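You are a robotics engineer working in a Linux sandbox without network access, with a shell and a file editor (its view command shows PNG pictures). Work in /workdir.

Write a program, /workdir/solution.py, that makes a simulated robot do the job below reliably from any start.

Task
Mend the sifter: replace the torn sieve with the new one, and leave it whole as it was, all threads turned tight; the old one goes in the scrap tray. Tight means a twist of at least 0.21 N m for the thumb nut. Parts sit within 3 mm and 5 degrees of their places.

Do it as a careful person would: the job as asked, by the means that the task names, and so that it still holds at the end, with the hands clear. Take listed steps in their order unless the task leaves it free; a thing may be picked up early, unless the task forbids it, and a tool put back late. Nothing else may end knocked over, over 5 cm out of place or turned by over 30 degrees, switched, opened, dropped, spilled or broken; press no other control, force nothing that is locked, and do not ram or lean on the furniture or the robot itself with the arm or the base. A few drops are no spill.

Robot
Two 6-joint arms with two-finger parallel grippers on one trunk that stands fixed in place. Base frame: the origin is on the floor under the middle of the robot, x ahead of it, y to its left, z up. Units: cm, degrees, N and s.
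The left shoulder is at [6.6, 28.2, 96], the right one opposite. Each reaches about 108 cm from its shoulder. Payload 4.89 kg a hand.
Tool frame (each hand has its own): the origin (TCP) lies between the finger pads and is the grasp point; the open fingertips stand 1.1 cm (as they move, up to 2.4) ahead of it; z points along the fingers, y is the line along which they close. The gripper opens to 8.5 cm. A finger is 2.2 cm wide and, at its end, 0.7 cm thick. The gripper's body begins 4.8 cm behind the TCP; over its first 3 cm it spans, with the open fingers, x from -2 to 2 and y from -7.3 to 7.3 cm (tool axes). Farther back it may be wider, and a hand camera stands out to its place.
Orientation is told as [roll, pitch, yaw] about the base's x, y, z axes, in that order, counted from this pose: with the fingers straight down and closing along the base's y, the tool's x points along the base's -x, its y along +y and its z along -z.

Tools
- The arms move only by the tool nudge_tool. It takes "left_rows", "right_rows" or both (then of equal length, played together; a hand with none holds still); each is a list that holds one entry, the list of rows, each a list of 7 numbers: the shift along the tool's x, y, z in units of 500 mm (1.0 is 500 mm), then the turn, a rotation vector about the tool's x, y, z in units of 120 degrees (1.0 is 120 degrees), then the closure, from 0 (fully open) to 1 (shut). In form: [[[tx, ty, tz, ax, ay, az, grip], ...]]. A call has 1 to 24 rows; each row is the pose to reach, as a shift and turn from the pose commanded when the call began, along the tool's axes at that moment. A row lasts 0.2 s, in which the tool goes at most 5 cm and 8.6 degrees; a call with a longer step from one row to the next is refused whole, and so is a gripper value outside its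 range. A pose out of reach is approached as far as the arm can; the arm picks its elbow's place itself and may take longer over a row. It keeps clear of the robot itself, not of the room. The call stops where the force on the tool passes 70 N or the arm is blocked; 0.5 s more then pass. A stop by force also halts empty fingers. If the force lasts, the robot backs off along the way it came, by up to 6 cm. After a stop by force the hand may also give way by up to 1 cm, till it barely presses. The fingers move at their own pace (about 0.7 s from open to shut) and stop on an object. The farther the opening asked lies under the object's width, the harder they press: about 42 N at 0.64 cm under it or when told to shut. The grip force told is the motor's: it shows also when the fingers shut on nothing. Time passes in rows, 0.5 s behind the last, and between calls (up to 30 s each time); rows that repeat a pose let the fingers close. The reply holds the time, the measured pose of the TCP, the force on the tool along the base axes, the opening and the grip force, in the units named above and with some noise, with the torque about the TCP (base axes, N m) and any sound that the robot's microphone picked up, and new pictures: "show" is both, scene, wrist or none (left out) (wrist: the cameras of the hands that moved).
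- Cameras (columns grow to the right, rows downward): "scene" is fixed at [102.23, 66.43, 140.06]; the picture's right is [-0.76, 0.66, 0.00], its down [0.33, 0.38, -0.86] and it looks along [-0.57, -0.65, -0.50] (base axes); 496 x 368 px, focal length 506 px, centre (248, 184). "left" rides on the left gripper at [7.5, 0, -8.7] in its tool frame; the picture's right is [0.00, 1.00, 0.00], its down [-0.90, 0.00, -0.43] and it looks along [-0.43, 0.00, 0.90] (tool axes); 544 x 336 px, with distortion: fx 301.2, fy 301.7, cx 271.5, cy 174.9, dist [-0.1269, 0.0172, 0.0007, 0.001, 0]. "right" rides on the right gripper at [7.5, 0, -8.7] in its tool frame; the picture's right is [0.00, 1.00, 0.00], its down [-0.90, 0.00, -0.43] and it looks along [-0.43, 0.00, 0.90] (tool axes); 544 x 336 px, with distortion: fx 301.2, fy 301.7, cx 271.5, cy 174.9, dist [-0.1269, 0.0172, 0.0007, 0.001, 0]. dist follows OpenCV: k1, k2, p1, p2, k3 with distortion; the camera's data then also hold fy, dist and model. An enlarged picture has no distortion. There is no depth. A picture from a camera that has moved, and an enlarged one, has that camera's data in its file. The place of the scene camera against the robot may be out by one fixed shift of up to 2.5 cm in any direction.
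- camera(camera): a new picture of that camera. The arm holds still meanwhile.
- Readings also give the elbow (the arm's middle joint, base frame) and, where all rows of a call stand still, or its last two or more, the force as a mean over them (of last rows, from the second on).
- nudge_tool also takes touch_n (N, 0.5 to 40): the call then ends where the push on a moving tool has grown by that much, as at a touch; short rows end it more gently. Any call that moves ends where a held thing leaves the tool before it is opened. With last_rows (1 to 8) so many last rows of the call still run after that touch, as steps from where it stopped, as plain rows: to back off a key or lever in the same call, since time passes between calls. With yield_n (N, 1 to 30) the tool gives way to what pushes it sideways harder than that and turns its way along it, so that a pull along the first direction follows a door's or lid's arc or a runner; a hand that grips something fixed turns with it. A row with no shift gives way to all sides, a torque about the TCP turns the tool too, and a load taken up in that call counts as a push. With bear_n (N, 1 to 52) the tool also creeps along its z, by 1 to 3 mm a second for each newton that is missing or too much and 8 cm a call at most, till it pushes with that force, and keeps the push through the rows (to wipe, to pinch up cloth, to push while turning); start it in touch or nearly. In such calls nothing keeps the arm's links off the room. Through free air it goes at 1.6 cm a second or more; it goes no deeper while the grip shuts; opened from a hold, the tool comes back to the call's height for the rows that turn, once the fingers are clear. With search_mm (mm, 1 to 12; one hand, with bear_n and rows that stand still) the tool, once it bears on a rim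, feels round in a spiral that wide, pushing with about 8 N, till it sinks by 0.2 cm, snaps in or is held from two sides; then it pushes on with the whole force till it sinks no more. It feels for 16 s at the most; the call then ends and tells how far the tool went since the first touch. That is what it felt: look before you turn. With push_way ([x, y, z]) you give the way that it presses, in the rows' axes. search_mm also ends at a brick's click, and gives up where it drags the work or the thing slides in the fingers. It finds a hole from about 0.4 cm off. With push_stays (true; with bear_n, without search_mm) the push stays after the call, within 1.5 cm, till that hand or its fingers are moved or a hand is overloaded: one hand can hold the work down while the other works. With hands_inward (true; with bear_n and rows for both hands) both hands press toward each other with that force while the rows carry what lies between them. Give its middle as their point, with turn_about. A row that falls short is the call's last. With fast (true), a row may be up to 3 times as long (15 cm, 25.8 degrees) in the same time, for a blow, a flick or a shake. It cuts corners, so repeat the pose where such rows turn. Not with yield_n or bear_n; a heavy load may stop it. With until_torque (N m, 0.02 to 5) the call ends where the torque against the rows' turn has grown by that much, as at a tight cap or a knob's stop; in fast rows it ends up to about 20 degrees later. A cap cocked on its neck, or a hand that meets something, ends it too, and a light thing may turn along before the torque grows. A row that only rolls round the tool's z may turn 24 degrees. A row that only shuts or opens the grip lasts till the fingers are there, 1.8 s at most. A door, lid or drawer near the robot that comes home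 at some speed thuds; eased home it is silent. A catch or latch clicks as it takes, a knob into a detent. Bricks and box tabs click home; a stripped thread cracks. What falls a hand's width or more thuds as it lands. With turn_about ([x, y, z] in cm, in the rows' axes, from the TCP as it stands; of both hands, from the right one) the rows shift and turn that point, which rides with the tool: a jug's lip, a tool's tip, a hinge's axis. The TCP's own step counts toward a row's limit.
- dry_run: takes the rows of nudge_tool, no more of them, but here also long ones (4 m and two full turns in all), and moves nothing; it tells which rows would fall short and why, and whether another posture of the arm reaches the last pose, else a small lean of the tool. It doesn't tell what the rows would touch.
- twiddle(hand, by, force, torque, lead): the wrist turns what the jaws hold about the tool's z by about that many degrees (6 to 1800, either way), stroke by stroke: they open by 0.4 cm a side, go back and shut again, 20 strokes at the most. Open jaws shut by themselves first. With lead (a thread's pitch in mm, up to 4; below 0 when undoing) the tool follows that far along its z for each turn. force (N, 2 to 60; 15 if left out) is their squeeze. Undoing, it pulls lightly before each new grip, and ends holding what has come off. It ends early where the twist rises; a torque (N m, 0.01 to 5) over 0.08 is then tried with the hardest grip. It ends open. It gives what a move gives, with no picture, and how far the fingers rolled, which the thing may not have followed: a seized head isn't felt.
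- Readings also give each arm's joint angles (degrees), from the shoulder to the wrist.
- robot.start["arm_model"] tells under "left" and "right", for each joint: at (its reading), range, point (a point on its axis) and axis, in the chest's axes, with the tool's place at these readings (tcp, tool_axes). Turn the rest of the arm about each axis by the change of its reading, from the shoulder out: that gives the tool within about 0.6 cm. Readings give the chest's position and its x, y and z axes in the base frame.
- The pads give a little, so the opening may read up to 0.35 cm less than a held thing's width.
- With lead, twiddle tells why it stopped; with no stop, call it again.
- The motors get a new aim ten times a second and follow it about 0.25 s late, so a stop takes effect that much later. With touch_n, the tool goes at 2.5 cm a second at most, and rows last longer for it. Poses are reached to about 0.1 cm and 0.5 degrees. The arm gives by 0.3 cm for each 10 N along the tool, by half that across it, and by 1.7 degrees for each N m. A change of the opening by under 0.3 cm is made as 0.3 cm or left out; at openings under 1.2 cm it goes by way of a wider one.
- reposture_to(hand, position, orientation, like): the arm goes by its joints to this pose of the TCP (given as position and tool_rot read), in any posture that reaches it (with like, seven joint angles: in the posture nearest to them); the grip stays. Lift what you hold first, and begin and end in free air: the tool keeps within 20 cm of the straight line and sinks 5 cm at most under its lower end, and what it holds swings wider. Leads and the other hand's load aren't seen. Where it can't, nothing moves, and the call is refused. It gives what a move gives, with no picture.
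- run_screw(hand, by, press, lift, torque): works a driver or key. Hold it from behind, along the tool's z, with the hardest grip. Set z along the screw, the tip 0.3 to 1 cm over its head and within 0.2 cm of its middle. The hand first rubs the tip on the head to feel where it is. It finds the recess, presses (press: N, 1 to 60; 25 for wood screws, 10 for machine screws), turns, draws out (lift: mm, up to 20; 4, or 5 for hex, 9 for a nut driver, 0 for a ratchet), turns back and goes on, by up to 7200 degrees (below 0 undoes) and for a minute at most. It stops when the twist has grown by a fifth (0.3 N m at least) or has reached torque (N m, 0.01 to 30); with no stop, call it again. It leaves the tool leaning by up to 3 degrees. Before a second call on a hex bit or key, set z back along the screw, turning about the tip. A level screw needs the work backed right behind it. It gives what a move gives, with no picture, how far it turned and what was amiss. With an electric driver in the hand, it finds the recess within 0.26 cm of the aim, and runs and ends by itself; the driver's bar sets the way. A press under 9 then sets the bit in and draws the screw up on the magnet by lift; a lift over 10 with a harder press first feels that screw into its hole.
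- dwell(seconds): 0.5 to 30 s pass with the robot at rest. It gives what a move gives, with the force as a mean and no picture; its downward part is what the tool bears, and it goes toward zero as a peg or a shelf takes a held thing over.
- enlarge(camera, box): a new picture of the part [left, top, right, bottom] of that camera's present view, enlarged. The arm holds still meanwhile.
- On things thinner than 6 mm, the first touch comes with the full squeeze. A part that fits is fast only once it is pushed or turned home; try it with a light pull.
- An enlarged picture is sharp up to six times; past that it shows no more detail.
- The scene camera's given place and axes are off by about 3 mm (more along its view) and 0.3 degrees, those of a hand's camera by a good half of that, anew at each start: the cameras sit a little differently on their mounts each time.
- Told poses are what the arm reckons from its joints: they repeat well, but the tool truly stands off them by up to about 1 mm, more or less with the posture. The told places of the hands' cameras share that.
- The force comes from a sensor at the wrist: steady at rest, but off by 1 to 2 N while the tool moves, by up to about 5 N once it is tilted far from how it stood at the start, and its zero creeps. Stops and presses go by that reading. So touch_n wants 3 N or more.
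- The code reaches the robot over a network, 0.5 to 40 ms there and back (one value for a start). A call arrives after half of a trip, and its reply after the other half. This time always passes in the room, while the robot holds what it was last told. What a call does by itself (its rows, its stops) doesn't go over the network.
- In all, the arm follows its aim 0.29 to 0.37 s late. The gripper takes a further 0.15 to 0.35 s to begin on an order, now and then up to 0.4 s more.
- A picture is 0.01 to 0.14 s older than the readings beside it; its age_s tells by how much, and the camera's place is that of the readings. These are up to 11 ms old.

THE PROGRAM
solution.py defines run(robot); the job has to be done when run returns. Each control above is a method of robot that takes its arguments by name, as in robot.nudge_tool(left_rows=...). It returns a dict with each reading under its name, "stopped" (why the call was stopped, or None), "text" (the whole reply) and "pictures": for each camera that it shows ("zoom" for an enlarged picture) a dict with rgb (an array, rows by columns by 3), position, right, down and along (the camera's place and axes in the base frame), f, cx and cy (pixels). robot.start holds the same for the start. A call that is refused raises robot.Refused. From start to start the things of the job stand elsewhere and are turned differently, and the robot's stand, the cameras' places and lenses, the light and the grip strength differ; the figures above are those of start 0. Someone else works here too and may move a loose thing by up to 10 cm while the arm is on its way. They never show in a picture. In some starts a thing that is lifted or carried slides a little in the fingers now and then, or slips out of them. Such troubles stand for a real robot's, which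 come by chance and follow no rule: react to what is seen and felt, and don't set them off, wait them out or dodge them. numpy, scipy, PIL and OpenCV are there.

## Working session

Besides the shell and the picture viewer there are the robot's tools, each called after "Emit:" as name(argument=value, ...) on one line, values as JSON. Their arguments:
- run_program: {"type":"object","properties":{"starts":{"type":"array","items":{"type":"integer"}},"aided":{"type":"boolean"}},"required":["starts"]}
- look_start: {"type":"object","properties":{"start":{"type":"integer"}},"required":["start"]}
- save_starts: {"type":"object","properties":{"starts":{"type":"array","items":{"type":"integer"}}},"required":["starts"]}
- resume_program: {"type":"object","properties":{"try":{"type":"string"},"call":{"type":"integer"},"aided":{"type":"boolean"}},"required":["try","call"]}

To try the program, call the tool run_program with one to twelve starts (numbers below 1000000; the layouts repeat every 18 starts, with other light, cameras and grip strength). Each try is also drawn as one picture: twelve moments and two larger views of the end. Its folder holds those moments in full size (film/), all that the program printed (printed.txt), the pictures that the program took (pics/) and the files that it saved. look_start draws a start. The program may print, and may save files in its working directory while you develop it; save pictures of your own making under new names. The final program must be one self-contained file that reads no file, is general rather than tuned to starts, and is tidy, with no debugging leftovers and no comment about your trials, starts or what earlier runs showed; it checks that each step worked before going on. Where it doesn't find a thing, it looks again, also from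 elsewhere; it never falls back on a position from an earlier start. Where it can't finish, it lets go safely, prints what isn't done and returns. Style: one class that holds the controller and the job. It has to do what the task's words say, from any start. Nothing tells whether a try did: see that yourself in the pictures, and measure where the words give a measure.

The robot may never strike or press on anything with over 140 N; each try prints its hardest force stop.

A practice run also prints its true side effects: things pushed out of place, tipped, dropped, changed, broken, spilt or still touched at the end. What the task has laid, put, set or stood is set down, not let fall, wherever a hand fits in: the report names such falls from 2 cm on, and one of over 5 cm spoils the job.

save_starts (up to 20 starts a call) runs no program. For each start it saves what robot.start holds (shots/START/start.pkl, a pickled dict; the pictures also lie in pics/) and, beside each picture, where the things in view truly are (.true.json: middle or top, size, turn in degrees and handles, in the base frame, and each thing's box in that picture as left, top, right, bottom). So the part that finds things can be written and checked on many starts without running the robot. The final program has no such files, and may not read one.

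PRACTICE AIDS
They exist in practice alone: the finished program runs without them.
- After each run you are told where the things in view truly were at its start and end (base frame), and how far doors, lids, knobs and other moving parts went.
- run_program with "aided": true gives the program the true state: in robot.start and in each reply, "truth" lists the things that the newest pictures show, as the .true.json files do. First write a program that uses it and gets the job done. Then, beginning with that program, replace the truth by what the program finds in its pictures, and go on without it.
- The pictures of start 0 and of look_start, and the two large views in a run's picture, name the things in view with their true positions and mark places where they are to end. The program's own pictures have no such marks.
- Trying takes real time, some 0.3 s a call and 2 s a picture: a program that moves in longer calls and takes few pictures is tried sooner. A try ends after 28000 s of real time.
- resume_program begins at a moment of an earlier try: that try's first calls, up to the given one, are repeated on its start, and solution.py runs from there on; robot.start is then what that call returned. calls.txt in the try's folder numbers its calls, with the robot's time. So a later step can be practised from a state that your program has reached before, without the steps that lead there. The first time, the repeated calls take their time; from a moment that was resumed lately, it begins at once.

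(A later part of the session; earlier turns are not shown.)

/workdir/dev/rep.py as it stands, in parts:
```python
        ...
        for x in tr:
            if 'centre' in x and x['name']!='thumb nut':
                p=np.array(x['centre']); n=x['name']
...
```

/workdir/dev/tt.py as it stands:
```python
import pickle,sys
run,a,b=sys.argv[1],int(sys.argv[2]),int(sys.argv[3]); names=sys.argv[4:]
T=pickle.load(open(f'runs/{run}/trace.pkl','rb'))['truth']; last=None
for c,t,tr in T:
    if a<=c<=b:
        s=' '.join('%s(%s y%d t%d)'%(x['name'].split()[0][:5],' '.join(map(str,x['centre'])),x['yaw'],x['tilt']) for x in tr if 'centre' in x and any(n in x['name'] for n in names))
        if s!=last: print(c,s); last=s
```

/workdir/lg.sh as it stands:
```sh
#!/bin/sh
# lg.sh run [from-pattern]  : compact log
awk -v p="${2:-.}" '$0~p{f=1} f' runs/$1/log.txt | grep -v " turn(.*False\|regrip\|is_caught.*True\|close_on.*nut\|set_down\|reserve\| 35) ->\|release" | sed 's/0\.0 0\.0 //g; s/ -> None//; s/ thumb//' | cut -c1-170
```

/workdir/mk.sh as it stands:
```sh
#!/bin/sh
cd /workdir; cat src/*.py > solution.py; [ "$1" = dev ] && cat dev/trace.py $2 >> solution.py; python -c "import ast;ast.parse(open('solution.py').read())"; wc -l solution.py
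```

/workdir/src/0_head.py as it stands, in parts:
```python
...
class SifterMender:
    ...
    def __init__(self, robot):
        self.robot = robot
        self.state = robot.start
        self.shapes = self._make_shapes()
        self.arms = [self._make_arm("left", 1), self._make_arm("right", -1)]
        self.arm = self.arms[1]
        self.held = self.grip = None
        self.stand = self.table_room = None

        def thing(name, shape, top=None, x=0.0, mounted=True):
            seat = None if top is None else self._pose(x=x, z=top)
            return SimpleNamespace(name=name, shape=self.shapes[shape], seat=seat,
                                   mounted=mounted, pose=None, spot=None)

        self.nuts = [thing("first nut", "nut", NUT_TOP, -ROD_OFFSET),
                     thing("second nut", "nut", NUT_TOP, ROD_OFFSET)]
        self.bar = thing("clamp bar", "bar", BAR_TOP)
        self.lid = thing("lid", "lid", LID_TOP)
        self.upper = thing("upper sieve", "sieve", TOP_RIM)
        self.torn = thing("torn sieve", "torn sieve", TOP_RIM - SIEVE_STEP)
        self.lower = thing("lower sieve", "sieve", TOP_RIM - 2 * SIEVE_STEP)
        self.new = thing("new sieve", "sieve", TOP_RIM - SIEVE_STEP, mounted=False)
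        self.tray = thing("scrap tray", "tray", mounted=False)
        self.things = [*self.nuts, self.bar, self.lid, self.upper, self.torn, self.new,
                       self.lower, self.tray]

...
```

Emit:
resume_program(try="016_start125", call=576, aided=true)

```text
start 125: the program ran to its end; ended at 1309 s after 117 calls; force stops 0; side effects: none; picture: runs/019_start125/film.png
truly, at the start (base frame, cm): sifter stand middle [79.7, 4.4, 86.0], turned -51.0 degrees; sieve pan middle [79.7, 4.4, 79.7], turned -51.0 degrees; blue sieve middle [79.7, 4.4, 82.9], turned -51.0 degrees; new sieve middle [82.7, 24.7, 77.9], turned 7.0 degrees; red sieve middle [79.7, 4.4, 89.3], turned -51.0 degrees; sieve lid middle [79.7, 4.4, 92.2], turned -51.0 degrees; clamp bar middle [79.7, 4.4, 94.4], turned -51.0 degrees; thumb nut middle [74.6, 10.6, 95.9], turned -51.0 degrees; thumb nut middle [84.7, -1.8, 95.9], turned -51.0 degrees; torn sieve middle [79.7, 4.4, 86.1], turned -51.0 degrees; scrap tray top [101.1, -12.0, 76.4], turned -45.0 degrees
truly, at the end (base frame, cm): sifter stand middle [81.4, 2.7, 86.0], turned -61.0 degrees; sieve pan middle [81.3, 2.7, 79.7], turned -60.0 degrees; blue sieve middle [81.3, 2.7, 82.9], turned -60.0 degrees; new sieve middle [81.3, 2.7, 86.1], turned -58.0 degrees; red sieve middle [81.3, 2.7, 89.4], turned -62.0 degrees; sieve lid middle [81.3, 2.8, 92.2], turned -63.0 degrees; clamp bar middle [81.3, 2.7, 94.4], turned -61.0 degrees; thumb nut middle [77.5, 9.7, 95.9], turned 55.0 degrees; thumb nut middle [85.3, -4.3, 95.9], turned 34.0 degrees; torn sieve middle [100.8, -12.4, 78.3], turned -5.0 degrees; scrap tray top [101.1, -12.0, 76.4], turned -45.0 degrees
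roll+shift ok
```

```bash
cd /workdir; grep -v "detect\|close_on\|set_stand\|regrip" runs/019_start125/log.txt | grep -v "turn(.* 1[45][0-9]\.[0-9]*) " | sed 's/0\.0 0\.0 //g; s/ -> None//; s/second nut//' | cut -c1-150;  python dev/tt.py 019_start125 0 900 stand
```

```text
roll+shift ok
  CK 576 screw
  1067.0 c581 lower(<62.15 9.84 78.78|0.0 -8.0 120.0>) -> -0.02 <62.17 9.87 78.76|0.1 -8.0 119.9> F[-1.0, 1.1, -0.1] T0.01 w4.59/0
  1074.7 c585 lift() <62.12 9.86 91.52|-0.1 -8.2 120.2> F[-1.1, -0.3, -2.2] T-0.02 w2.92/18
  1083.5 GAUGE  <-0.13 -0.03 0.18|0.1 0.2 -0.0> q1.00/1.00 w2.92
  1088.8 c594 lower(<84.79 -3.80 98.48|-0.1 -8.2 97.3> 0.80 1.20) -> 0.17 <84.87 -3.86 98.65|0.2 -8.0 97.2> F[-0.2, -0.5, -0.8] T0.0 w2.92/18
  1088.8 GAUGE  <-0.05 -0.03 0.03|-0.2 0.2 0.0> q0.98/0.98 w2.92
  1088.8 c595 set_down(<84.81 -3.67 97.48|97.3>) -> 0.20 <84.87 -3.86 98.65|0.2 -8.0 97.2> F[-0.2, -0.5, -0.8] T0.0 w2.92/18
  1093.4 c596 turn( right[-53,97] -150.00 14) -> False <84.77 -3.52 98.58|0.1 -8.2 -52.6> F[-2.0, 5.5, 0.3] T0.07 w2.92/18
  1096.4 c598 is_caught(-1.37) -> True <84.77 -3.52 98.58|0.1 -8.3 -52.7> F[-2.1, 4.7, -5.7] T0.03 w2.92/18
  1110.3 c604 turn( right[-53,97] -150.00 23) -> False <84.84 -3.50 98.59|-0.0 -7.9 -52.7> F[-0.4, 5.1, -0.5] T0.09 w2.89/17
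  1124.8 c610 turn( right[-53,97] -150.00 23) -> False <84.87 -3.58 98.56|0.1 -8.1 -52.6> F[1.8, 1.3, -0.9] T0.05 w2.89/18
  1138.9 c616 turn( right[-53,97] -150.00 23) -> False <84.83 -3.59 98.43|0.0 -7.7 -52.9> F[1.8, 1.5, -1.5] T0.05 w2.89/18
  1152.2 c622 turn( right[-53,97] -150.00 23) -> False <84.76 -3.72 98.40|0.1 -8.1 -52.9> F[0.7, -2.0, -1.4] T0.06 w2.89/17
  1166.2 c628 turn( right[-53,97] -150.00 23) -> False <84.82 -3.67 98.35|0.1 -8.1 -53.0> F[2.3, 1.5, -2.0] T0.07 w2.89/18
  1179.7 c634 turn( right[-53,97] -150.00 23) -> False <84.88 -3.79 98.31|0.1 -8.1 -52.9> F[2.6, -2.2, -0.8] T0.04 w2.89/17
  1194.2 c640 turn( right[-53,97] -150.00 23) -> False <84.86 -3.77 98.25|0.1 -8.3 -53.0> F[2.3, -2.1, -1.1] T0.05 w2.89/18
  1208.3 c646 turn( right[-53,97] -150.00 23) -> False <84.80 -3.78 98.18|-0.1 -8.5 -53.0> F[1.2, -1.2, -1.0] T0.05 w2.89/17
  1222.3 c652 turn( right[-53,97] -150.00 23) -> False <84.88 -3.80 98.18|0.0 -8.2 -52.8> F[1.0, -0.9, -0.6] T0.06 w2.89/17
  1235.8 c658 turn( right[-53,97] -150.00 23) -> False <84.86 -3.77 98.11|-0.1 -8.1 -52.8> F[1.6, -1.9, -0.9] T0.05 w2.89/17
  1250.2 c664 turn( right[-53,97] -150.00 23) -> False <84.85 -3.87 98.09|0.1 -8.2 -52.8> F[2.4, -3.7, -1.6] T0.03 w2.89/17
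  1264.3 c670 turn( right[-53,97] -150.00 23) -> False <84.83 -3.94 98.02|0.1 -8.1 -52.6> F[-1.5, -4.7, -2.1] T0.03 w2.89/16
  1276.6 c676 turn( right[-53,97] -80.90 23) -> False <84.74 -4.38 97.94|-0.1 -7.8 16.8> F[-2.8, -1.8, -1.3] T0.01 w2.92/18
  1281.0 c678 turn( right[-53,97] 80.51) -> False <85.07 -4.47 97.96|0.0 -8.0 97.2> F[-0.5, 0.5, -0.6] T0.0 w4.25/0
  1288.9 c682 turn( right[-53,97] -150.00 6) -> True <84.84 -4.20 97.93|0.0 -7.8 -6.4> F[-2.4, -0.3, -1.2] T-0.13 w2.96/17
  1293.5 c684 turn( right[-53,97] 89.90) -> False <85.14 -4.38 97.90|-0.0 -7.8 84.0> F[-1.2, 0.6, -1.2] T-0.02 w4.28/0
  1300.2 c688 turn( right[-53,97] -47 2) -> True <85.13 -4.66 98.00|0.0 -8.3 71.4> F[-2.8, 0.5, -0.2] T-0.17 w2.96/37
  1304.4 c691 release() <85.16 -4.65 100.23|0.0 -8.3 71.9> F[-1.1, 0.7, -1.9] T-0.03 w4.25/0
577 sifte(80.9 3.5 86.0 y-62 t0)
594 sifte(81.0 3.5 86.0 y-61 t0)
596 sifte(81.1 3.2 86.0 y-61 t0)
598 sifte(81.1 3.1 86.0 y-61 t0)
604 sifte(81.2 3.1 86.0 y-61 t0)
609 sifte(81.2 3.1 86.0 y-60 t0)
610 sifte(81.2 3.1 86.0 y-61 t0)
622 sifte(81.1 3.0 86.0 y-61 t0)
628 sifte(81.2 3.0 86.0 y-61 t0)
640 sifte(81.2 2.9 86.0 y-61 t0)
657 sifte(81.3 2.9 86.0 y-61 t0)
659 sifte(81.2 2.9 86.0 y-61 t0)
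663 sifte(81.2 2.8 86.0 y-61 t0)
669 sifte(81.3 2.8 86.0 y-61 t0)
670 sifte(81.2 2.7 86.0 y-61 t0)
671 sifte(81.3 2.7 86.0 y-61 t0)
682 sifte(81.4 2.7 86.0 y-61 t0)
```

```bash
cd /workdir; ./mk.sh dev
```

```text
1242 solution.py
```

Emit:
run_program(starts=[1082,1083,1084,1085,1086,1089], aided=true)

```text
start 1082: the program ran to its end; ended at 906 s after 487 calls; force stops 0; side effects: none; picture: runs/020_start1082/film.png
truly, at the start (base frame, cm): sifter stand middle [66.5, 19.6, 86.0], turned -53.0 degrees; sieve pan middle [66.5, 19.6, 79.7], turned -53.0 degrees; blue sieve middle [66.5, 19.6, 82.9], turned -53.0 degrees; new sieve middle [50.2, 37.3, 77.9], turned 60.0 degrees; red sieve middle [66.5, 19.6, 89.3], turned -53.0 degrees; sieve lid middle [66.5, 19.6, 92.2], turned -53.0 degrees; clamp bar middle [66.5, 19.6, 94.4], turned -53.0 degrees; thumb nut middle [61.7, 26.0, 95.9], turned -53.0 degrees; thumb nut middle [71.4, 13.3, 95.9], turned -53.0 degrees; torn sieve middle [66.5, 19.6, 86.1], turned -53.0 degrees; scrap tray top [87.0, -5.0, 76.4], turned -45.0 degrees
truly, at the end (base frame, cm): sifter stand middle [66.2, 19.3, 86.0], turned -52.0 degrees; sieve pan middle [66.1, 19.3, 79.7], turned -52.0 degrees; blue sieve middle [66.1, 19.3, 82.9], turned -52.0 degrees; new sieve middle [66.1, 19.3, 86.1], turned 7.0 degrees; red sieve middle [66.1, 19.3, 89.3], turned -52.0 degrees; sieve lid middle [66.1, 19.3, 92.2], turned -53.0 degrees; clamp bar middle [66.3, 19.2, 94.4], turned -52.0 degrees; thumb nut middle [61.4, 25.6, 95.9], turned -72.0 degrees; thumb nut middle [71.1, 13.0, 95.9], turned 43.0 degrees; torn sieve middle [87.0, -4.8, 78.3], turned -115.0 degrees; scrap tray top [87.0, -5.0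, 76.4], turned -45.0 degrees

start 1083: the program ran to its end; ended at 870 s after 476 calls; force stops 0; side effects: none; picture: runs/020_start1083/film.png
truly, at the start (base frame, cm): sifter stand middle [56.5, 10.3, 86.0], turned -14.0 degrees; sieve pan middle [56.5, 10.3, 79.7], turned -14.0 degrees; blue sieve middle [56.5, 10.3, 82.9], turned -14.0 degrees; new sieve middle [68.1, 35.9, 77.9], turned -71.0 degrees; red sieve middle [56.5, 10.3, 89.3], turned -14.0 degrees; sieve lid middle [56.5, 10.3, 92.2], turned -14.0 degrees; clamp bar middle [56.5, 10.3, 94.4], turned -14.0 degrees; thumb nut middle [48.7, 12.2, 95.9], turned -14.0 degrees; thumb nut middle [64.3, 8.4, 95.9], turned -14.0 degrees; torn sieve middle [56.5, 10.3, 86.1], turned -14.0 degrees; scrap tray top [79.9, -5.0, 76.4], turned -45.0 degrees
truly, at the end (base frame, cm): sifter stand middle [56.5, 10.2, 86.0], turned -15.0 degrees; sieve pan middle [56.4, 10.1, 79.7], turned -15.0 degrees; blue sieve middle [56.4, 10.1, 82.9], turned -14.0 degrees; new sieve middle [56.4, 10.1, 86.1], turned -87.0 degrees; red sieve middle [56.4, 10.2, 89.4], turned -15.0 degrees; sieve lid middle [56.4, 10.2, 92.2], turned -15.0 degrees; clamp bar middle [56.4, 10.3, 94.4], turned -15.0 degrees; thumb nut middle [48.7, 12.3, 95.9], turned 77.0 degrees; thumb nut middle [64.2, 8.2, 95.9], turned 73.0 degrees; torn sieve middle [79.5, -4.9, 78.3], turned -35.0 degrees; scrap tray top [79.9, -5.0, 76.4], turned -45.0 degrees

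start 1084: the program ran to its end; ended at 888 s after 493 calls; force stops 0; side effects: none; picture: runs/020_start1084/film.png
truly, at the start (base frame, cm): sifter stand middle [61.1, 11.4, 86.0], turned -112.0 degrees; sieve pan middle [61.1, 11.4, 79.7], turned -112.0 degrees; blue sieve middle [61.1, 11.4, 82.9], turned -112.0 degrees; new sieve middle [40.4, 22.3, 77.9], turned -3.0 degrees; red sieve middle [61.1, 11.4, 89.3], turned -112.0 degrees; sieve lid middle [61.1, 11.4, 92.2], turned -112.0 degrees; clamp bar middle [61.1, 11.4, 94.4], turned -112.0 degrees; thumb nut middle [64.1, 18.8, 95.9], turned -112.0 degrees; thumb nut middle [58.2, 3.9, 95.9], turned -112.0 degrees; torn sieve middle [61.1, 11.4, 86.1], turned -112.0 degrees; scrap tray top [79.9, -12.0, 76.4], turned -45.0 degrees; bamboo lid middle [77.3, 64.7, 81.4], turned 37.0 degrees; banana leaf middle [86.8, 48.1, 76.3], turned 45.0 degrees; clove jar middle [77.3, 64.7, 78.7], turned 37.0 degrees
truly, at the end (base frame, cm): sifter stand middle [61.2, 11.4, 86.0], turned -114.0 degrees; sieve pan middle [61.2, 11.4, 79.7], turned -113.0 degrees; blue sieve middle [61.2, 11.4, 82.9], turned -113.0 degrees; new sieve middle [61.2, 11.4, 86.1], turned 67.0 degrees; red sieve middle [61.2, 11.4, 89.3], turned -112.0 degrees; sieve lid middle [61.2, 11.4, 92.2], turned -118.0 degrees; clamp bar middle [61.1, 11.4, 94.4], turned -114.0 degrees; thumb nut middle [64.4, 18.7, 95.9], turned -26.0 degrees; thumb nut middle [58.0, 4.0, 95.9], turned -24.0 degrees; torn sieve middle [80.0, -11.8, 78.3], turned -176.0 degrees; scrap tray top [79.9, -12.0, 76.4], turned -45.0 degrees
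Trying again to put on the new sieve: the new sieve has slipped out of the fingers

start 1085: the program ran to its end; ended at 1372 s after 714 calls; force stops 0; side effects: sieve lid was dropped, not set down; picture: runs/020_start1085/film.png
truly, at the start (base frame, cm): sifter stand middle [65.0, 9.4, 86.0], turned -31.0 degrees; sieve pan middle [65.0, 9.4, 79.7], turned -31.0 degrees; blue sieve middle [65.0, 9.4, 82.9], turned -31.0 degrees; new sieve middle [49.8, 29.5, 77.9], turned -17.0 degrees; red sieve middle [65.0, 9.4, 89.3], turned -31.0 degrees; sieve lid middle [65.0, 9.4, 92.2], turned -31.0 degrees; clamp bar middle [65.0, 9.4, 94.4], turned -31.0 degrees; thumb nut middle [58.1, 13.5, 95.9], turned -31.0 degrees; thumb nut middle [71.9, 5.3, 95.9], turned -31.0 degrees; torn sieve middle [65.0, 9.4, 86.1], turned -31.0 degrees; scrap tray top [87.0, -5.0, 76.4], turned -45.0 degrees
truly, at the end (base frame, cm): sifter stand middle [65.0, 9.4, 86.0], turned -31.0 degrees; sieve pan middle [65.0, 9.4, 79.7], turned -31.0 degrees; blue sieve middle [65.0, 9.4, 82.9], turned -31.0 degrees; new sieve middle [65.0, 9.4, 86.1], turned -46.0 degrees; red sieve middle [65.1, 9.4, 89.7], turned -31.0 degrees; sieve lid middle [75.9, 19.2, 77.5], turned -16.0 degrees; clamp bar middle [81.0, 33.0, 76.7], turned -75.0 degrees; thumb nut middle [72.9, 33.0, 76.8], turned 66.0 degrees; torn sieve middle [87.1, -4.7, 78.3], turned 25.0 degrees; scrap tray top [87.0, -5.0, 76.4], turned -45.0 degrees
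Trying again to put on the lid: the lid has slipped out of the fingers
Trying again to put on the lid: the lid has slipped out of the fingers
Trying again to put on the lid: the lid has slipped out of the fingers
Trying again to put on the lid: the lid has slipped out of the fingers
Trying again to put on the lid: the lid has slipped out of the fingers
Trying again to put on the lid: the lid has slipped out of the fingers
Trying again to put on the lid: the lid has slipped out of the fingers
Trying again to put on the lid: the lid has slipped out of the fingers
Trying again to put on the lid: the lid has slipped out of the fingers
Trying again to put on the lid: the lid has slipped out of the fingers
Giving up: could not put on the lid. Not done: put on the lid; put on the clamp bar; screw the first nut tight; screw the second nut tight

start 1086: the program ran to its end; ended at 943 s after 517 calls; force stops 0; side effects: none; picture: runs/020_start1086/film.png
truly, at the start (base frame, cm): sifter stand middle [74.5, 17.3, 86.0], turned -101.0 degrees; sieve pan middle [74.5, 17.3, 79.7], turned -101.0 degrees; blue sieve middle [74.5, 17.3, 82.9], turned -101.0 degrees; new sieve middle [66.9, 40.7, 77.9], turned -91.0 degrees; red sieve middle [74.5, 17.3, 89.3], turned -101.0 degrees; sieve lid middle [74.5, 17.3, 92.2], turned -101.0 degrees; clamp bar middle [74.5, 17.3, 94.4], turned -101.0 degrees; thumb nut middle [76.0, 25.2, 95.9], turned -101.0 degrees; thumb nut middle [73.0, 9.5, 95.9], turned -101.0 degrees; torn sieve middle [74.5, 17.3, 86.1], turned -101.0 degrees; scrap tray top [101.1, -5.0, 76.4], turned -45.0 degrees
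truly, at the end (base frame, cm): sifter stand middle [74.5, 17.4, 86.0], turned -101.0 degrees; sieve pan middle [74.5, 17.3, 79.7], turned -102.0 degrees; blue sieve middle [74.5, 17.3, 82.9], turned -102.0 degrees; new sieve middle [74.5, 17.3, 86.1], turned -12.0 degrees; red sieve middle [74.5, 17.3, 89.3], turned -102.0 degrees; sieve lid middle [74.5, 17.3, 92.2], turned -100.0 degrees; clamp bar middle [74.5, 17.3, 94.4], turned -102.0 degrees; thumb nut middle [76.1, 25.2, 95.9], turned -9.0 degrees; thumb nut middle [73.0, 9.5, 95.9], turned -13.0 degrees; torn sieve middle [100.9, -5.0, 78.3], turned -137.0 degrees; scrap tray top [101.1, -5.0, 76.4], turned -45.0 degrees

start 1089: the program ran to its end; ended at 977 s after 531 calls; force stops 0; side effects: none; picture: runs/020_start1089/film.png
truly, at the start (base frame, cm): sifter stand middle [86.1, 20.0, 86.0], turned -79.0 degrees; sieve pan middle [86.1, 20.0, 79.7], turned -79.0 degrees; blue sieve middle [86.1, 20.0, 82.9], turned -79.0 degrees; new sieve middle [66.0, 31.1, 77.9], turned 165.0 degrees; red sieve middle [86.1, 20.0, 89.3], turned -79.0 degrees; sieve lid middle [86.1, 20.0, 92.2], turned -79.0 degrees; clamp bar middle [86.1, 20.0, 94.4], turned -79.0 degrees; thumb nut middle [84.5, 27.9, 95.9], turned -79.0 degrees; thumb nut middle [87.6, 12.2, 95.9], turned -79.0 degrees; torn sieve middle [86.1, 20.0, 86.1], turned -79.0 degrees; scrap tray top [94.0, -5.0, 76.4], turned -45.0 degrees
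truly, at the end (base frame, cm): sifter stand middle [86.2, 20.0, 86.0], turned -79.0 degrees; sieve pan middle [86.1, 20.0, 79.7], turned -78.0 degrees; blue sieve middle [86.1, 20.0, 82.9], turned -78.0 degrees; new sieve middle [86.1, 20.0, 86.1], turned 87.0 degrees; red sieve middle [86.1, 20.0, 89.3], turned -77.0 degrees; sieve lid middle [86.1, 20.0, 92.2], turned -74.0 degrees; clamp bar middle [86.2, 20.0, 94.4], turned -79.0 degrees; thumb nut middle [84.6, 27.8, 95.9], turned 11.0 degrees; thumb nut middle [87.8, 12.1, 95.9], turned 13.0 degrees; torn sieve middle [93.8, -5.0, 78.3], turned -55.0 degrees
Trying again to put on the clamp bar: the clamp bar does not go home
```

```bash
cd /workdir; sed -i "s/if 'centre' in x and x\['name'\]!='thumb nut':/if 'centre' in x and x['name'] not in ('thumb nut','banana leaf'):/" dev/rep.py; N=14 python dev/rep.py 020
```

```text
== 020_start1082 done 13 twist []
    [ 0.125 -0.04   0.081 -0.137  0.175  0.04 ]
   305.0 c163 set_down(<85.00 26.00 77.60|160.0>) -> 0.24 <84.88 26.09 78.76|0.1 -0.7 160.0> F[0.1, 0.2, 0.4] T0.01 w2.99/18
   631.5 c346 set_down(<61.69 25.87 97.48|157.1>) -> 0.28 <61.73 25.94 98.77|0.1 -0.6 157.1> F[0.6, 0.0, -0.7] T0.02 w2.93/18
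   745.4 c403 detect(view83 nut <84.84 26.00 77.60|160.0> 1.50) -> ()
   746.9 c405 detect(view84 nut <84.84 26.00 77.60|160.0> 1.50) -> ()
   756.2 c408 detect(view85 nut <84.84 26.00 77.60|160.0> 1.50) -> ()
   760.4 c412 search(second nut) -> None
== 020_start1083 done 13 twist []
    [-0.104 -0.229  0.066  0.083  0.032 -0.126]
   354.8 GAUGE lid <0.10 -0.09 -0.32|0.4 -0.2 0.0> q0.97/0.97 w3.00
   363.3 c197 set_down(<39.00 21.00 79.00|0.0>) -> -0.26 <38.91 21.10 80.04|-0.5 0.2 -0.3> F[-0.2, -0.2, 0.8] T0.0 w3.00/29
   387.6 GAUGE upper sieve <0.13 -0.04 -0.31|0.1 0.2 0.0> q0.85/0.85 w0.40
   396.6 c215 set_down(<51.00 40.00 79.90|20.0>) -> -0.26 <52.52 35.47 80.47|0.2 -0.2 19.7> F[-0.3, -0.2, 0.9] T0.0 w0.40/42
   455.7 c250 detect(view51 sieve <56.60 10.33 84.90|-13.7> 1.50) -> ((<56.21 10.06 84.90|-13.7>,0.60))
   537.2 GAUGE lid <0.21 -0.07 -0.33|-0.3 -0.6 -0.0> q0.89/0.89 w3.00
== 020_start1084 done 13 twist []
    [-0.046  0.112  0.364 -0.081  0.083  0.005]
   167.3 c94 set_down(<55.00 31.00 77.60|160.0>) -> 0.24 <54.80 31.13 78.80|-0.3 0.2 159.9> F[0.0, -0.2, 0.3] T0.01 w2.93/17
   c251 NOTE ['heard: thud', 'stopped in row 6 (left hand): the held thing left the tool; the commanded pose is now the measured one']
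   Trying again to put on the new sieve: the new sieve has slipped out of the fingers
   460.9 c255 search(new sieve) -> None
   481.4 GAUGE new sieve <-0.17 -0.09 -0.48|-0.6 -0.7 0.0> q0.45/0.91 w0.41
   500.4 c278 detect(view58 sieve <78.04 4.94 79.90|60.0> 1.50) -> ((<78.15 4.69 79.90|60.0>,0.55))
   521.9 GAUGE upper sieve <-0.14 -0.03 -0.16|-0.5 -1.0 -0.0> q0.62/0.74 w0.43
   555.7 c312 detect(view66 sieve <61.11 11.14 91.30|68.8> 1.50) -> ((<61.15 11.12 91.30|68.8>,0.71))
== 020_start1085 done 9 twist []
    [ 0.095  0.004  0.097  0.047  0.175 -0.058]
    [ 0.021  0.003  0.092  0.021  0.12  -0.193]
   534.5 GAUGE upper sieve <0.05 0.06 0.02|1.0 5.2 0.0> q0.71/0.75 w0.41
   546.5 GAUGE upper sieve <-0.03 0.02 0.08|0.6 -0.1 0.0> q0.69/0.69 w0.41
   546.5 c302 set_down(<64.93 9.41 91.30|-30.9> 0.70) -> 0.37 <67.33 13.57 91.98|-1.1 -5.2 -30.9> F[1.4, -0.2, 2.0] T0.02 w0.41/39
   551.3 c306 detect(view69 sieve <64.93 9.41 91.30|-30.9> 1.50) -> ((<64.99 9.33 91.30|-30.9>,0.62))
   553.1 c308 detect(view70 sieve <64.93 9.41 91.30|-30.9> 1.50) -> ((<65.04 9.34 91.30|-30.9>,0.68))
   572.9 c319 detect(view72 sieve <65.04 9.34 91.30|-30.9> 1.50) -> ()
   576.7 c321 detect(view73 sieve <65.04 9.34 91.30|-30.9> 1.50) -> ()
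   583.5 c327 detect(view76 sieve <64.95 9.42 91.30|-31.0> 1.50) -> ()
   587.3 c329 detect(view77 sieve <64.95 9.42 91.30|-31.0> 1.50) -> ()
   c337 NOTE ['heard: thud']
   Trying again to put on the lid: the lid has slipped out of the fingers
   630.3 c348 search(lid) -> None
== 020_start1086 done 13 twist []
    [ 0.029  0.13  -0.151 -0.128  0.072 -0.138]
   170.1 c93 set_down(<86.00 37.00 77.60|160.0>) -> 0.26 <85.81 37.08 78.81|-0.1 0.2 159.6> F[-0.3, -0.4, 1.2] T0.03 w2.92/20
   302.7 c164 set_down(<79.00 35.00 77.60|120.0>) -> 0.23 <78.87 35.07 78.80|-0.2 -0.6 120.2> F[0.7, 0.0, 1.1] T0.01 w3.00/19
   385.9 GAUGE upper sieve <0.01 0.00 -0.00|-0.4 -1.3 -0.0> q0.75/0.75 w0.40
    [ 0.311 -0.09   0.056 -0.155 -0.14   0.059]
   492.3 c268 detect(view57 tray <100.87 -4.81 79.00|44.6> 1.50) -> ()
   614.5 c336 detect(view73 sieve <74.48 17.20 91.30|79.4> 1.50) -> ((<74.46 17.19 91.30|79.4>,0.68))
   697.0 c388 set_down(<73.13 9.37 97.48|144.3>) -> 0.23 <72.98 9.35 98.66|-0.5 0.3 144.2> F[0.0, -0.8, 0.9] T0.01 w2.92/19
== 020_start1089 done 13 twist []
    [-0.018 -0.057  0.296 -0.009  0.081  0.009]
   410.4 c226 detect(view45 torn sieve <86.11 19.94 88.10|-78.0> 1.50) -> ((<86.02 19.96 88.10|-78.0>,0.67))
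    [-0.02  -0.204  0.246 -0.115  0.102  0.031]
   627.0 GAUGE lid <0.23 0.01 -0.33|-0.4 -0.7 -0.0> q0.97/0.97 w2.96
   636.1 c342 set_down(<85.96 19.97 93.70|-78.0> 0.70) -> -0.23 <85.97 20.14 94.71|0.4 0.9 -78.1> F[1.4, 0.1, 0.6] T0.0 w2.96/20
   673.8 c366 set_down(<86.06 20.03 95.10|-77.8> 2.30) -> 2.05 <86.02 20.23 98.69|0.0 -0.5 -77.7> F[0.2, 1.4, 1.3] T0.0 w2.61/21
   Trying again to put on the clamp bar: the clamp bar does not go home
```

```bash
cd /workdir; ./lg.sh 020_start1085 "CK.*put on the upper" | head -60 | cut -c1-160; cat dev/show.py
```

```text
  CK 283 put on the upper sieve
   516.4 c286 detect(view65 sieve <68.06 42.20 79.90|0.0> 1.50) -> ((<67.94 42.15 79.90|0.0>,0.88)) 
   520.0 c288 lower(<67.94 47.00 80.45|0.0>) -> -0.07 <67.95 47.01 80.38|0.1> F[0.6, -0.5, 0.2] T0.0 w2.49/0
   521.7 c289 close_on(upper sieve 0.00) <67.94 47.01 80.37|-0.4> F[0.3, -0.8, -0.1] T-0.02 w0.41/39
   525.8 c292 lift() <68.02 47.04 85.46|0.1 0.0 -0.4> F[0.2, -0.4, -1.3] T-0.03 w0.41/39
   532.4 c295 detect(view66 sieve <65.12 9.42 88.10|-30.9> 1.50) -> ((<64.93 9.41 88.10|-30.9>,0.92)) 
   534.5 GAUGE upper sieve <0.05 0.06 0.02|1.0 5.2 0.0> q0.71/0.75 w0.41
   544.5 c300 lower(<67.31 13.58 91.74|-1.0 -5.2 -30.8> 1.50 1.20) -> 0.31 <67.33 13.57 92.05|-0.9 -5.0 -31.0> F[1.3, 0.2, 0.8] T0.01 w0.41/39
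   546.5 GAUGE upper sieve <-0.03 0.02 0.08|0.6 -0.1 0.0> q0.69/0.69 w0.41
   551.3 c306 detect(view69 sieve <64.93 9.41 91.30|-30.9> 1.50) -> ((<64.99 9.33 91.30|-30.9>,0.62)) 
   553.1 c308 detect(view70 sieve <64.93 9.41 91.30|-30.9> 1.50) -> ((<65.04 9.34 91.30|-30.9>,0.68)) 
   553.1 c308 confirm(upper sieve <64.93 9.41 91.30|-30.9> 0.30) 
Done: put on the upper sieve
  CK 308 put on the lid
   556.6 c310 detect(view71 lid <90.92 33.03 79.00|-20.0> 1.50) -> ((<90.90 33.04 79.00|-20.0>,0.97)) 
   560.4 c312 lower(<90.90 33.04 80.00|-20.0>) -> 0.00 <90.86 33.10 80.00|0.0 0.1 -19.6> F[0.3, -0.8, 0.0] T-0.01 w4.81/0
   562.0 c313 close_on(lid 2.50) <90.87 33.08 80.00|-0.1 0.0 -19.6> F[0.7, -0.9, 0.7] T-0.01 w2.99/28
   566.1 c316 lift() <90.85 33.06 85.01|-19.6> F[0.7, -0.5, -1.5] T-0.03 w2.99/28
   572.9 c319 detect(view72 sieve <65.04 9.34 91.30|-30.9> 1.50) -> () 
   576.7 c321 detect(view73 sieve <65.04 9.34 91.30|-30.9> 1.50) -> () 
   578.4 c323 detect(view74 bare rod <58.13 13.51 96.00|-30.9> 1.50) -> ((<58.08 13.54 96.00|-30.9>,0.89)) 
   581.1 c325 detect(view75 bare rod <71.87 5.30 96.00|-30.9> 1.50) -> ((<71.81 5.30 96.00|-30.9>,0.90)) 
   581.1 c325 set_stand(<64.95 9.42 0.00|-31.0>) 
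   583.5 c327 detect(view76 sieve <64.95 9.42 91.30|-31.0> 1.50) -> () 
   587.3 c329 detect(view77 sieve <64.95 9.42 91.30|-31.0> 1.50) -> () 
   588.9 c331 detect(view78 sieve <64.95 9.42 79.90|-31.0> 16) -> () 
   597.6 c334 detect(view79 sieve <64.95 9.42 79.90|-31.0> 16) -> () 
   602.7 c336 detect(view80 sieve <64.95 9.42 79.90|-31.0> 16) -> () 
      c337 NOTE ['heard: thud']
Trying again to put on the lid: the lid has slipped out of the fingers
   608.5 c339 detect(view81 lid <40.08 39.95 79.00|0.0> 16) -> () 
   613.3 c341 detect(view82 lid <40.08 39.95 79.00|0.0> 16) -> () 
   621.9 c344 detect(view83 lid <40.08 39.95 79.00|0.0> 16) -> () 
   630.3 c348 detect(view85 lid <58.85 25.38 79.00|0.0> 1.50) -> ((<58.89 25.45 79.00|0.0>,0.94)) 
   630.3 c348 search(lid) 
   631.8 c350 detect(view86 lid <58.89 25.45 79.00|0.0> 1.50) -> ((<58.86 25.47 79.00|0.0>,1.00)) 
   640.3 c352 lower(<58.86 25.47 80.00|0.0>) -> 0.01 <58.82 25.47 80.01|-0.1 0.1 -0.1> F[0.7, -0.9, 0.3] T0.0 w4.84/0
   641.9 c353 close_on(lid 2.50) <58.78 25.46 80.00|0.4 -0.3 -0.1> F[-0.2, -0.9, 0.4] T0.0 w2.99/29
   648.0 c356 lift() <58.78 25.55 99.78|0.4 -0.4 -0.1> F[0.4, -1.0, -1.5] T-0.03 w2.99/29
   653.0 c359 detect(view87 sieve <64.95 9.42 91.30|-31.0> 1.50) -> () 
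   656.8 c361 detect(view88 sieve <64.95 9.42 91.30|-31.0> 1.50) -> () 
   658.5 c363 detect(view89 bare rod <58.09 13.53 96.00|-31.0> 1.50) -> ((<58.05 13.53 96.00|-31.0>,0.90)) 
   661.2 c365 detect(view90 bare rod <71.81 5.30 96.00|-31.0> 1.50) -> ((<71.81 5.30 96.00|-31.0>,0.92)) 
   661.2 c365 set_stand(<64.93 9.41 0.00|-30.9>) 
   663.6 c367 detect(view91 sieve <64.93 9.41 91.30|-30.9> 1.50) -> ((<65.01 9.36 91.30|-30.9>,0.60)) 
   667.4 c369 detect(view92 sieve <64.93 9.41 91.30|-30.9> 1.50) -> () 
   669.0 c371 detect(view93 sieve <64.93 9.41 79.90|-30.9> 16) -> ((<62.75 4.50 79.90|-30.9>,0.56)) 
   671.0 c373 detect(view94 sieve <62.75 4.50 79.90|-30.9> 1.50) -> () 
   680.3 c376 detect(view95 sieve <62.75 4.50 79.90|-30.9> 1.50) -> () 
   684.9 c378 detect(view96 sieve <64.93 9.41 79.90|-30.9> 16) -> () 
   689.7 c380 detect(view97 sieve <64.93 9.41 79.90|-30.9> 16) -> () 
      c381 NOTE ['heard: thud']
Trying again to put on the lid: the lid has slipped out of the fingers
   696.5 c383 detect(view98 lid <39.91 39.88 79.00|0.2> 16) -> () 
   701.5 c385 detect(view99 lid <39.91 39.88 79.00|0.2> 16) -> () 
   710.1 c388 detect(view100 lid <39.91 39.88 79.00|0.2> 16) -> () 
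   719.0 c392 detect(view102 lid <71.47 21.22 79.00|0.0> 1.50) -> ((<71.50 21.28 79.00|0.0>,0.99)) 
   719.0 c392 search(lid) 
   720.7 c394 detect(view103 lid <71.50 21.28 79.00|0.0> 1.50) -> ((<71.51 21.26 79.00|0.0>,0.98)) 
   731.2 c396 lower(<71.51 21.26 80.00|0.0>) -> -0.01 <71.52 21.26 79.99|-0.2 -0.4 0.1> F[0.3, -0.5, 0.9] T-0.01 w4.84/0
"""show.py run:n,n ... : logged views with a fresh fit"""
from off import *
ims=[]
for a in sys.argv[1:]:
    run,sel=a.split(':'); D={}
    for d in dets(run): D.setdefault(d[0],d)
    G={v.n:(v,sh,p) for v,sh,p in gauges(run)}
    for n in map(int,sel.split(',')):
        v=load(run,n); m.arm=SimpleNamespace(correction=np.eye(4) if v.d['cal'] else None)
        if n in D:
            _,sh,near,reach,r=D[n]; s=m.shapes[sh]; ns['GLIMPSED']=.3; r=m._detect(v,s,near,reach)[:1 if reach<3 else 3]; it=[(s,p,q) for p,q in r] or [(s,near,0)]
        else:
            _,sh,p=G[n]; s=m.shapes[sh]; it=[(s,*m._fit(v,s,p,(0.3, 0.1, 0.3, 1.5, 4.0, 1.0)))]
        ims.append(draw(v,it,1,f'{run[-3:]} {n} {sh}'))
grid(ims,3,'pics/a1.png',(600,450))
```

```bash
cd /workdir; cat dev/off.py; cd dev; python show.py 020_start1085:67,68,69,72 020_start1086:$(grep -B3 "385.9 GAUGE" ../runs/020_start1086/log.txt | grep -o "view[0-9]*" | tail -1 | tr -d 'view'),73 2>&1 | tail -3
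```

```text
import sys,pickle,json,time,numpy as np,cv2,glob,os
sys.path.insert(0,'dev')
from types import SimpleNamespace
ns={}; exec(compile(''.join(open(p).read() for p in sorted(glob.glob('/workdir/src/*.py'))),'sol','exec'),ns)
M=ns['SifterMender']
def mk():
    m=M.__new__(M); m.shapes=m._make_shapes(); return m
m=mk()
def load(run,n):
    d=pickle.load(open(f'/workdir/runs/{run}/v{n:03d}.pkl','rb')); lens=d['pic']
    v=SimpleNamespace(pose=d['pose'],focal=np.array([lens["f"], lens.get("fy", lens["f"])]),centre=np.array([lens["cx"], lens["cy"]]), dist=lens.get("dist", np.zeros(5)),free=d['free'],rgb=lens['rgb'],d=d,n=n)
    if hasattr(m,'_develop'): m._develop(v,lens['rgb'])
    else:
        rgb=lens['rgb'].astype(np.float32)/255
        v.image=rgb/rgb.mean(); v.hsv=cv2.cvtColor(cv2.GaussianBlur(rgb,(0,0),1.2),cv2.COLOR_RGB2HSV); v.hsv[...,0]=m._wrap(v.hsv[...,0])
    return v
def dets(run): return pickle.load(open(f'/workdir/runs/{run}/trace.pkl','rb'))['det']
def draw(view,items,k=1,text=''):
    im=view.rgb.copy(); im[view.free==0]=im[view.free==0]*.6+np.array([0,0,90])
    im=cv2.resize(im,None,fx=k,fy=k,interpolation=cv2.INTER_CUBIC)
    for shape,pose,q in items:
        px,n,sh=m._outline(view,shape,pose)
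        for p in px[sh]: cv2.circle(im,tuple(np.int32((p+.5)*k*16-8)),20,(0,255,0) if q>.7 else (255,0,255),-1,cv2.LINE_AA,4)
        c=m._project(view,pose[:3,3]); cv2.putText(im,'%.2f'%q,tuple(np.int32(c*k)+[8,0]),0,.6,(0,255,255),2)
    cv2.putText(im,text,(5,18),0,.6,(255,255,0),2)
    return im
def grid(ims,cols,name,size=None):
    if size: ims=[cv2.resize(i,None,fx=(s:=min(size[0]/i.shape[1],size[1]/i.shape[0])),fy=s,interpolation=cv2.INTER_AREA) for i in ims]
    h=max(i.shape[0] for i in ims); w=max(i.shape[1] for i in ims)
    W=np.zeros((h*-(-len(ims)//cols),w*cols,3),np.uint8)
    for k,i in enumerate(ims): W[k//cols*h:k//cols*h+i.shape[0],k%cols*w:k%cols*w+i.shape[1]]=i
    cv2.imwrite(name,W[:,:,::-1])
def gauges(run):
    used={d[0] for d in dets(run)}
    for f in sorted(glob.glob(f'/workdir/runs/{run}/v*.pkl')):
        n=int(f[-7:-4])
        if n not in used:
            v=load(run,n); d=v.d
            if d['held']: yield v,{'cla':'bar','lid':'lid','tor':'torn sieve','upp':'sieve','new':'sieve'}.get(d['held'][:3],'nut'),d['hand']@np.linalg.inv(d['grip'])
    for n in map(int,sel.split(',')):
             ~~~^^^^^^^^^^^^^^^^^^^^
ValueError: invalid literal for int() with base 10: ''
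```

```bash
cd /workdir; python dev/show.py 020_start1085:67,68,69,72,66,65 2>&1 | tail -3
```

```text
(no output)
```

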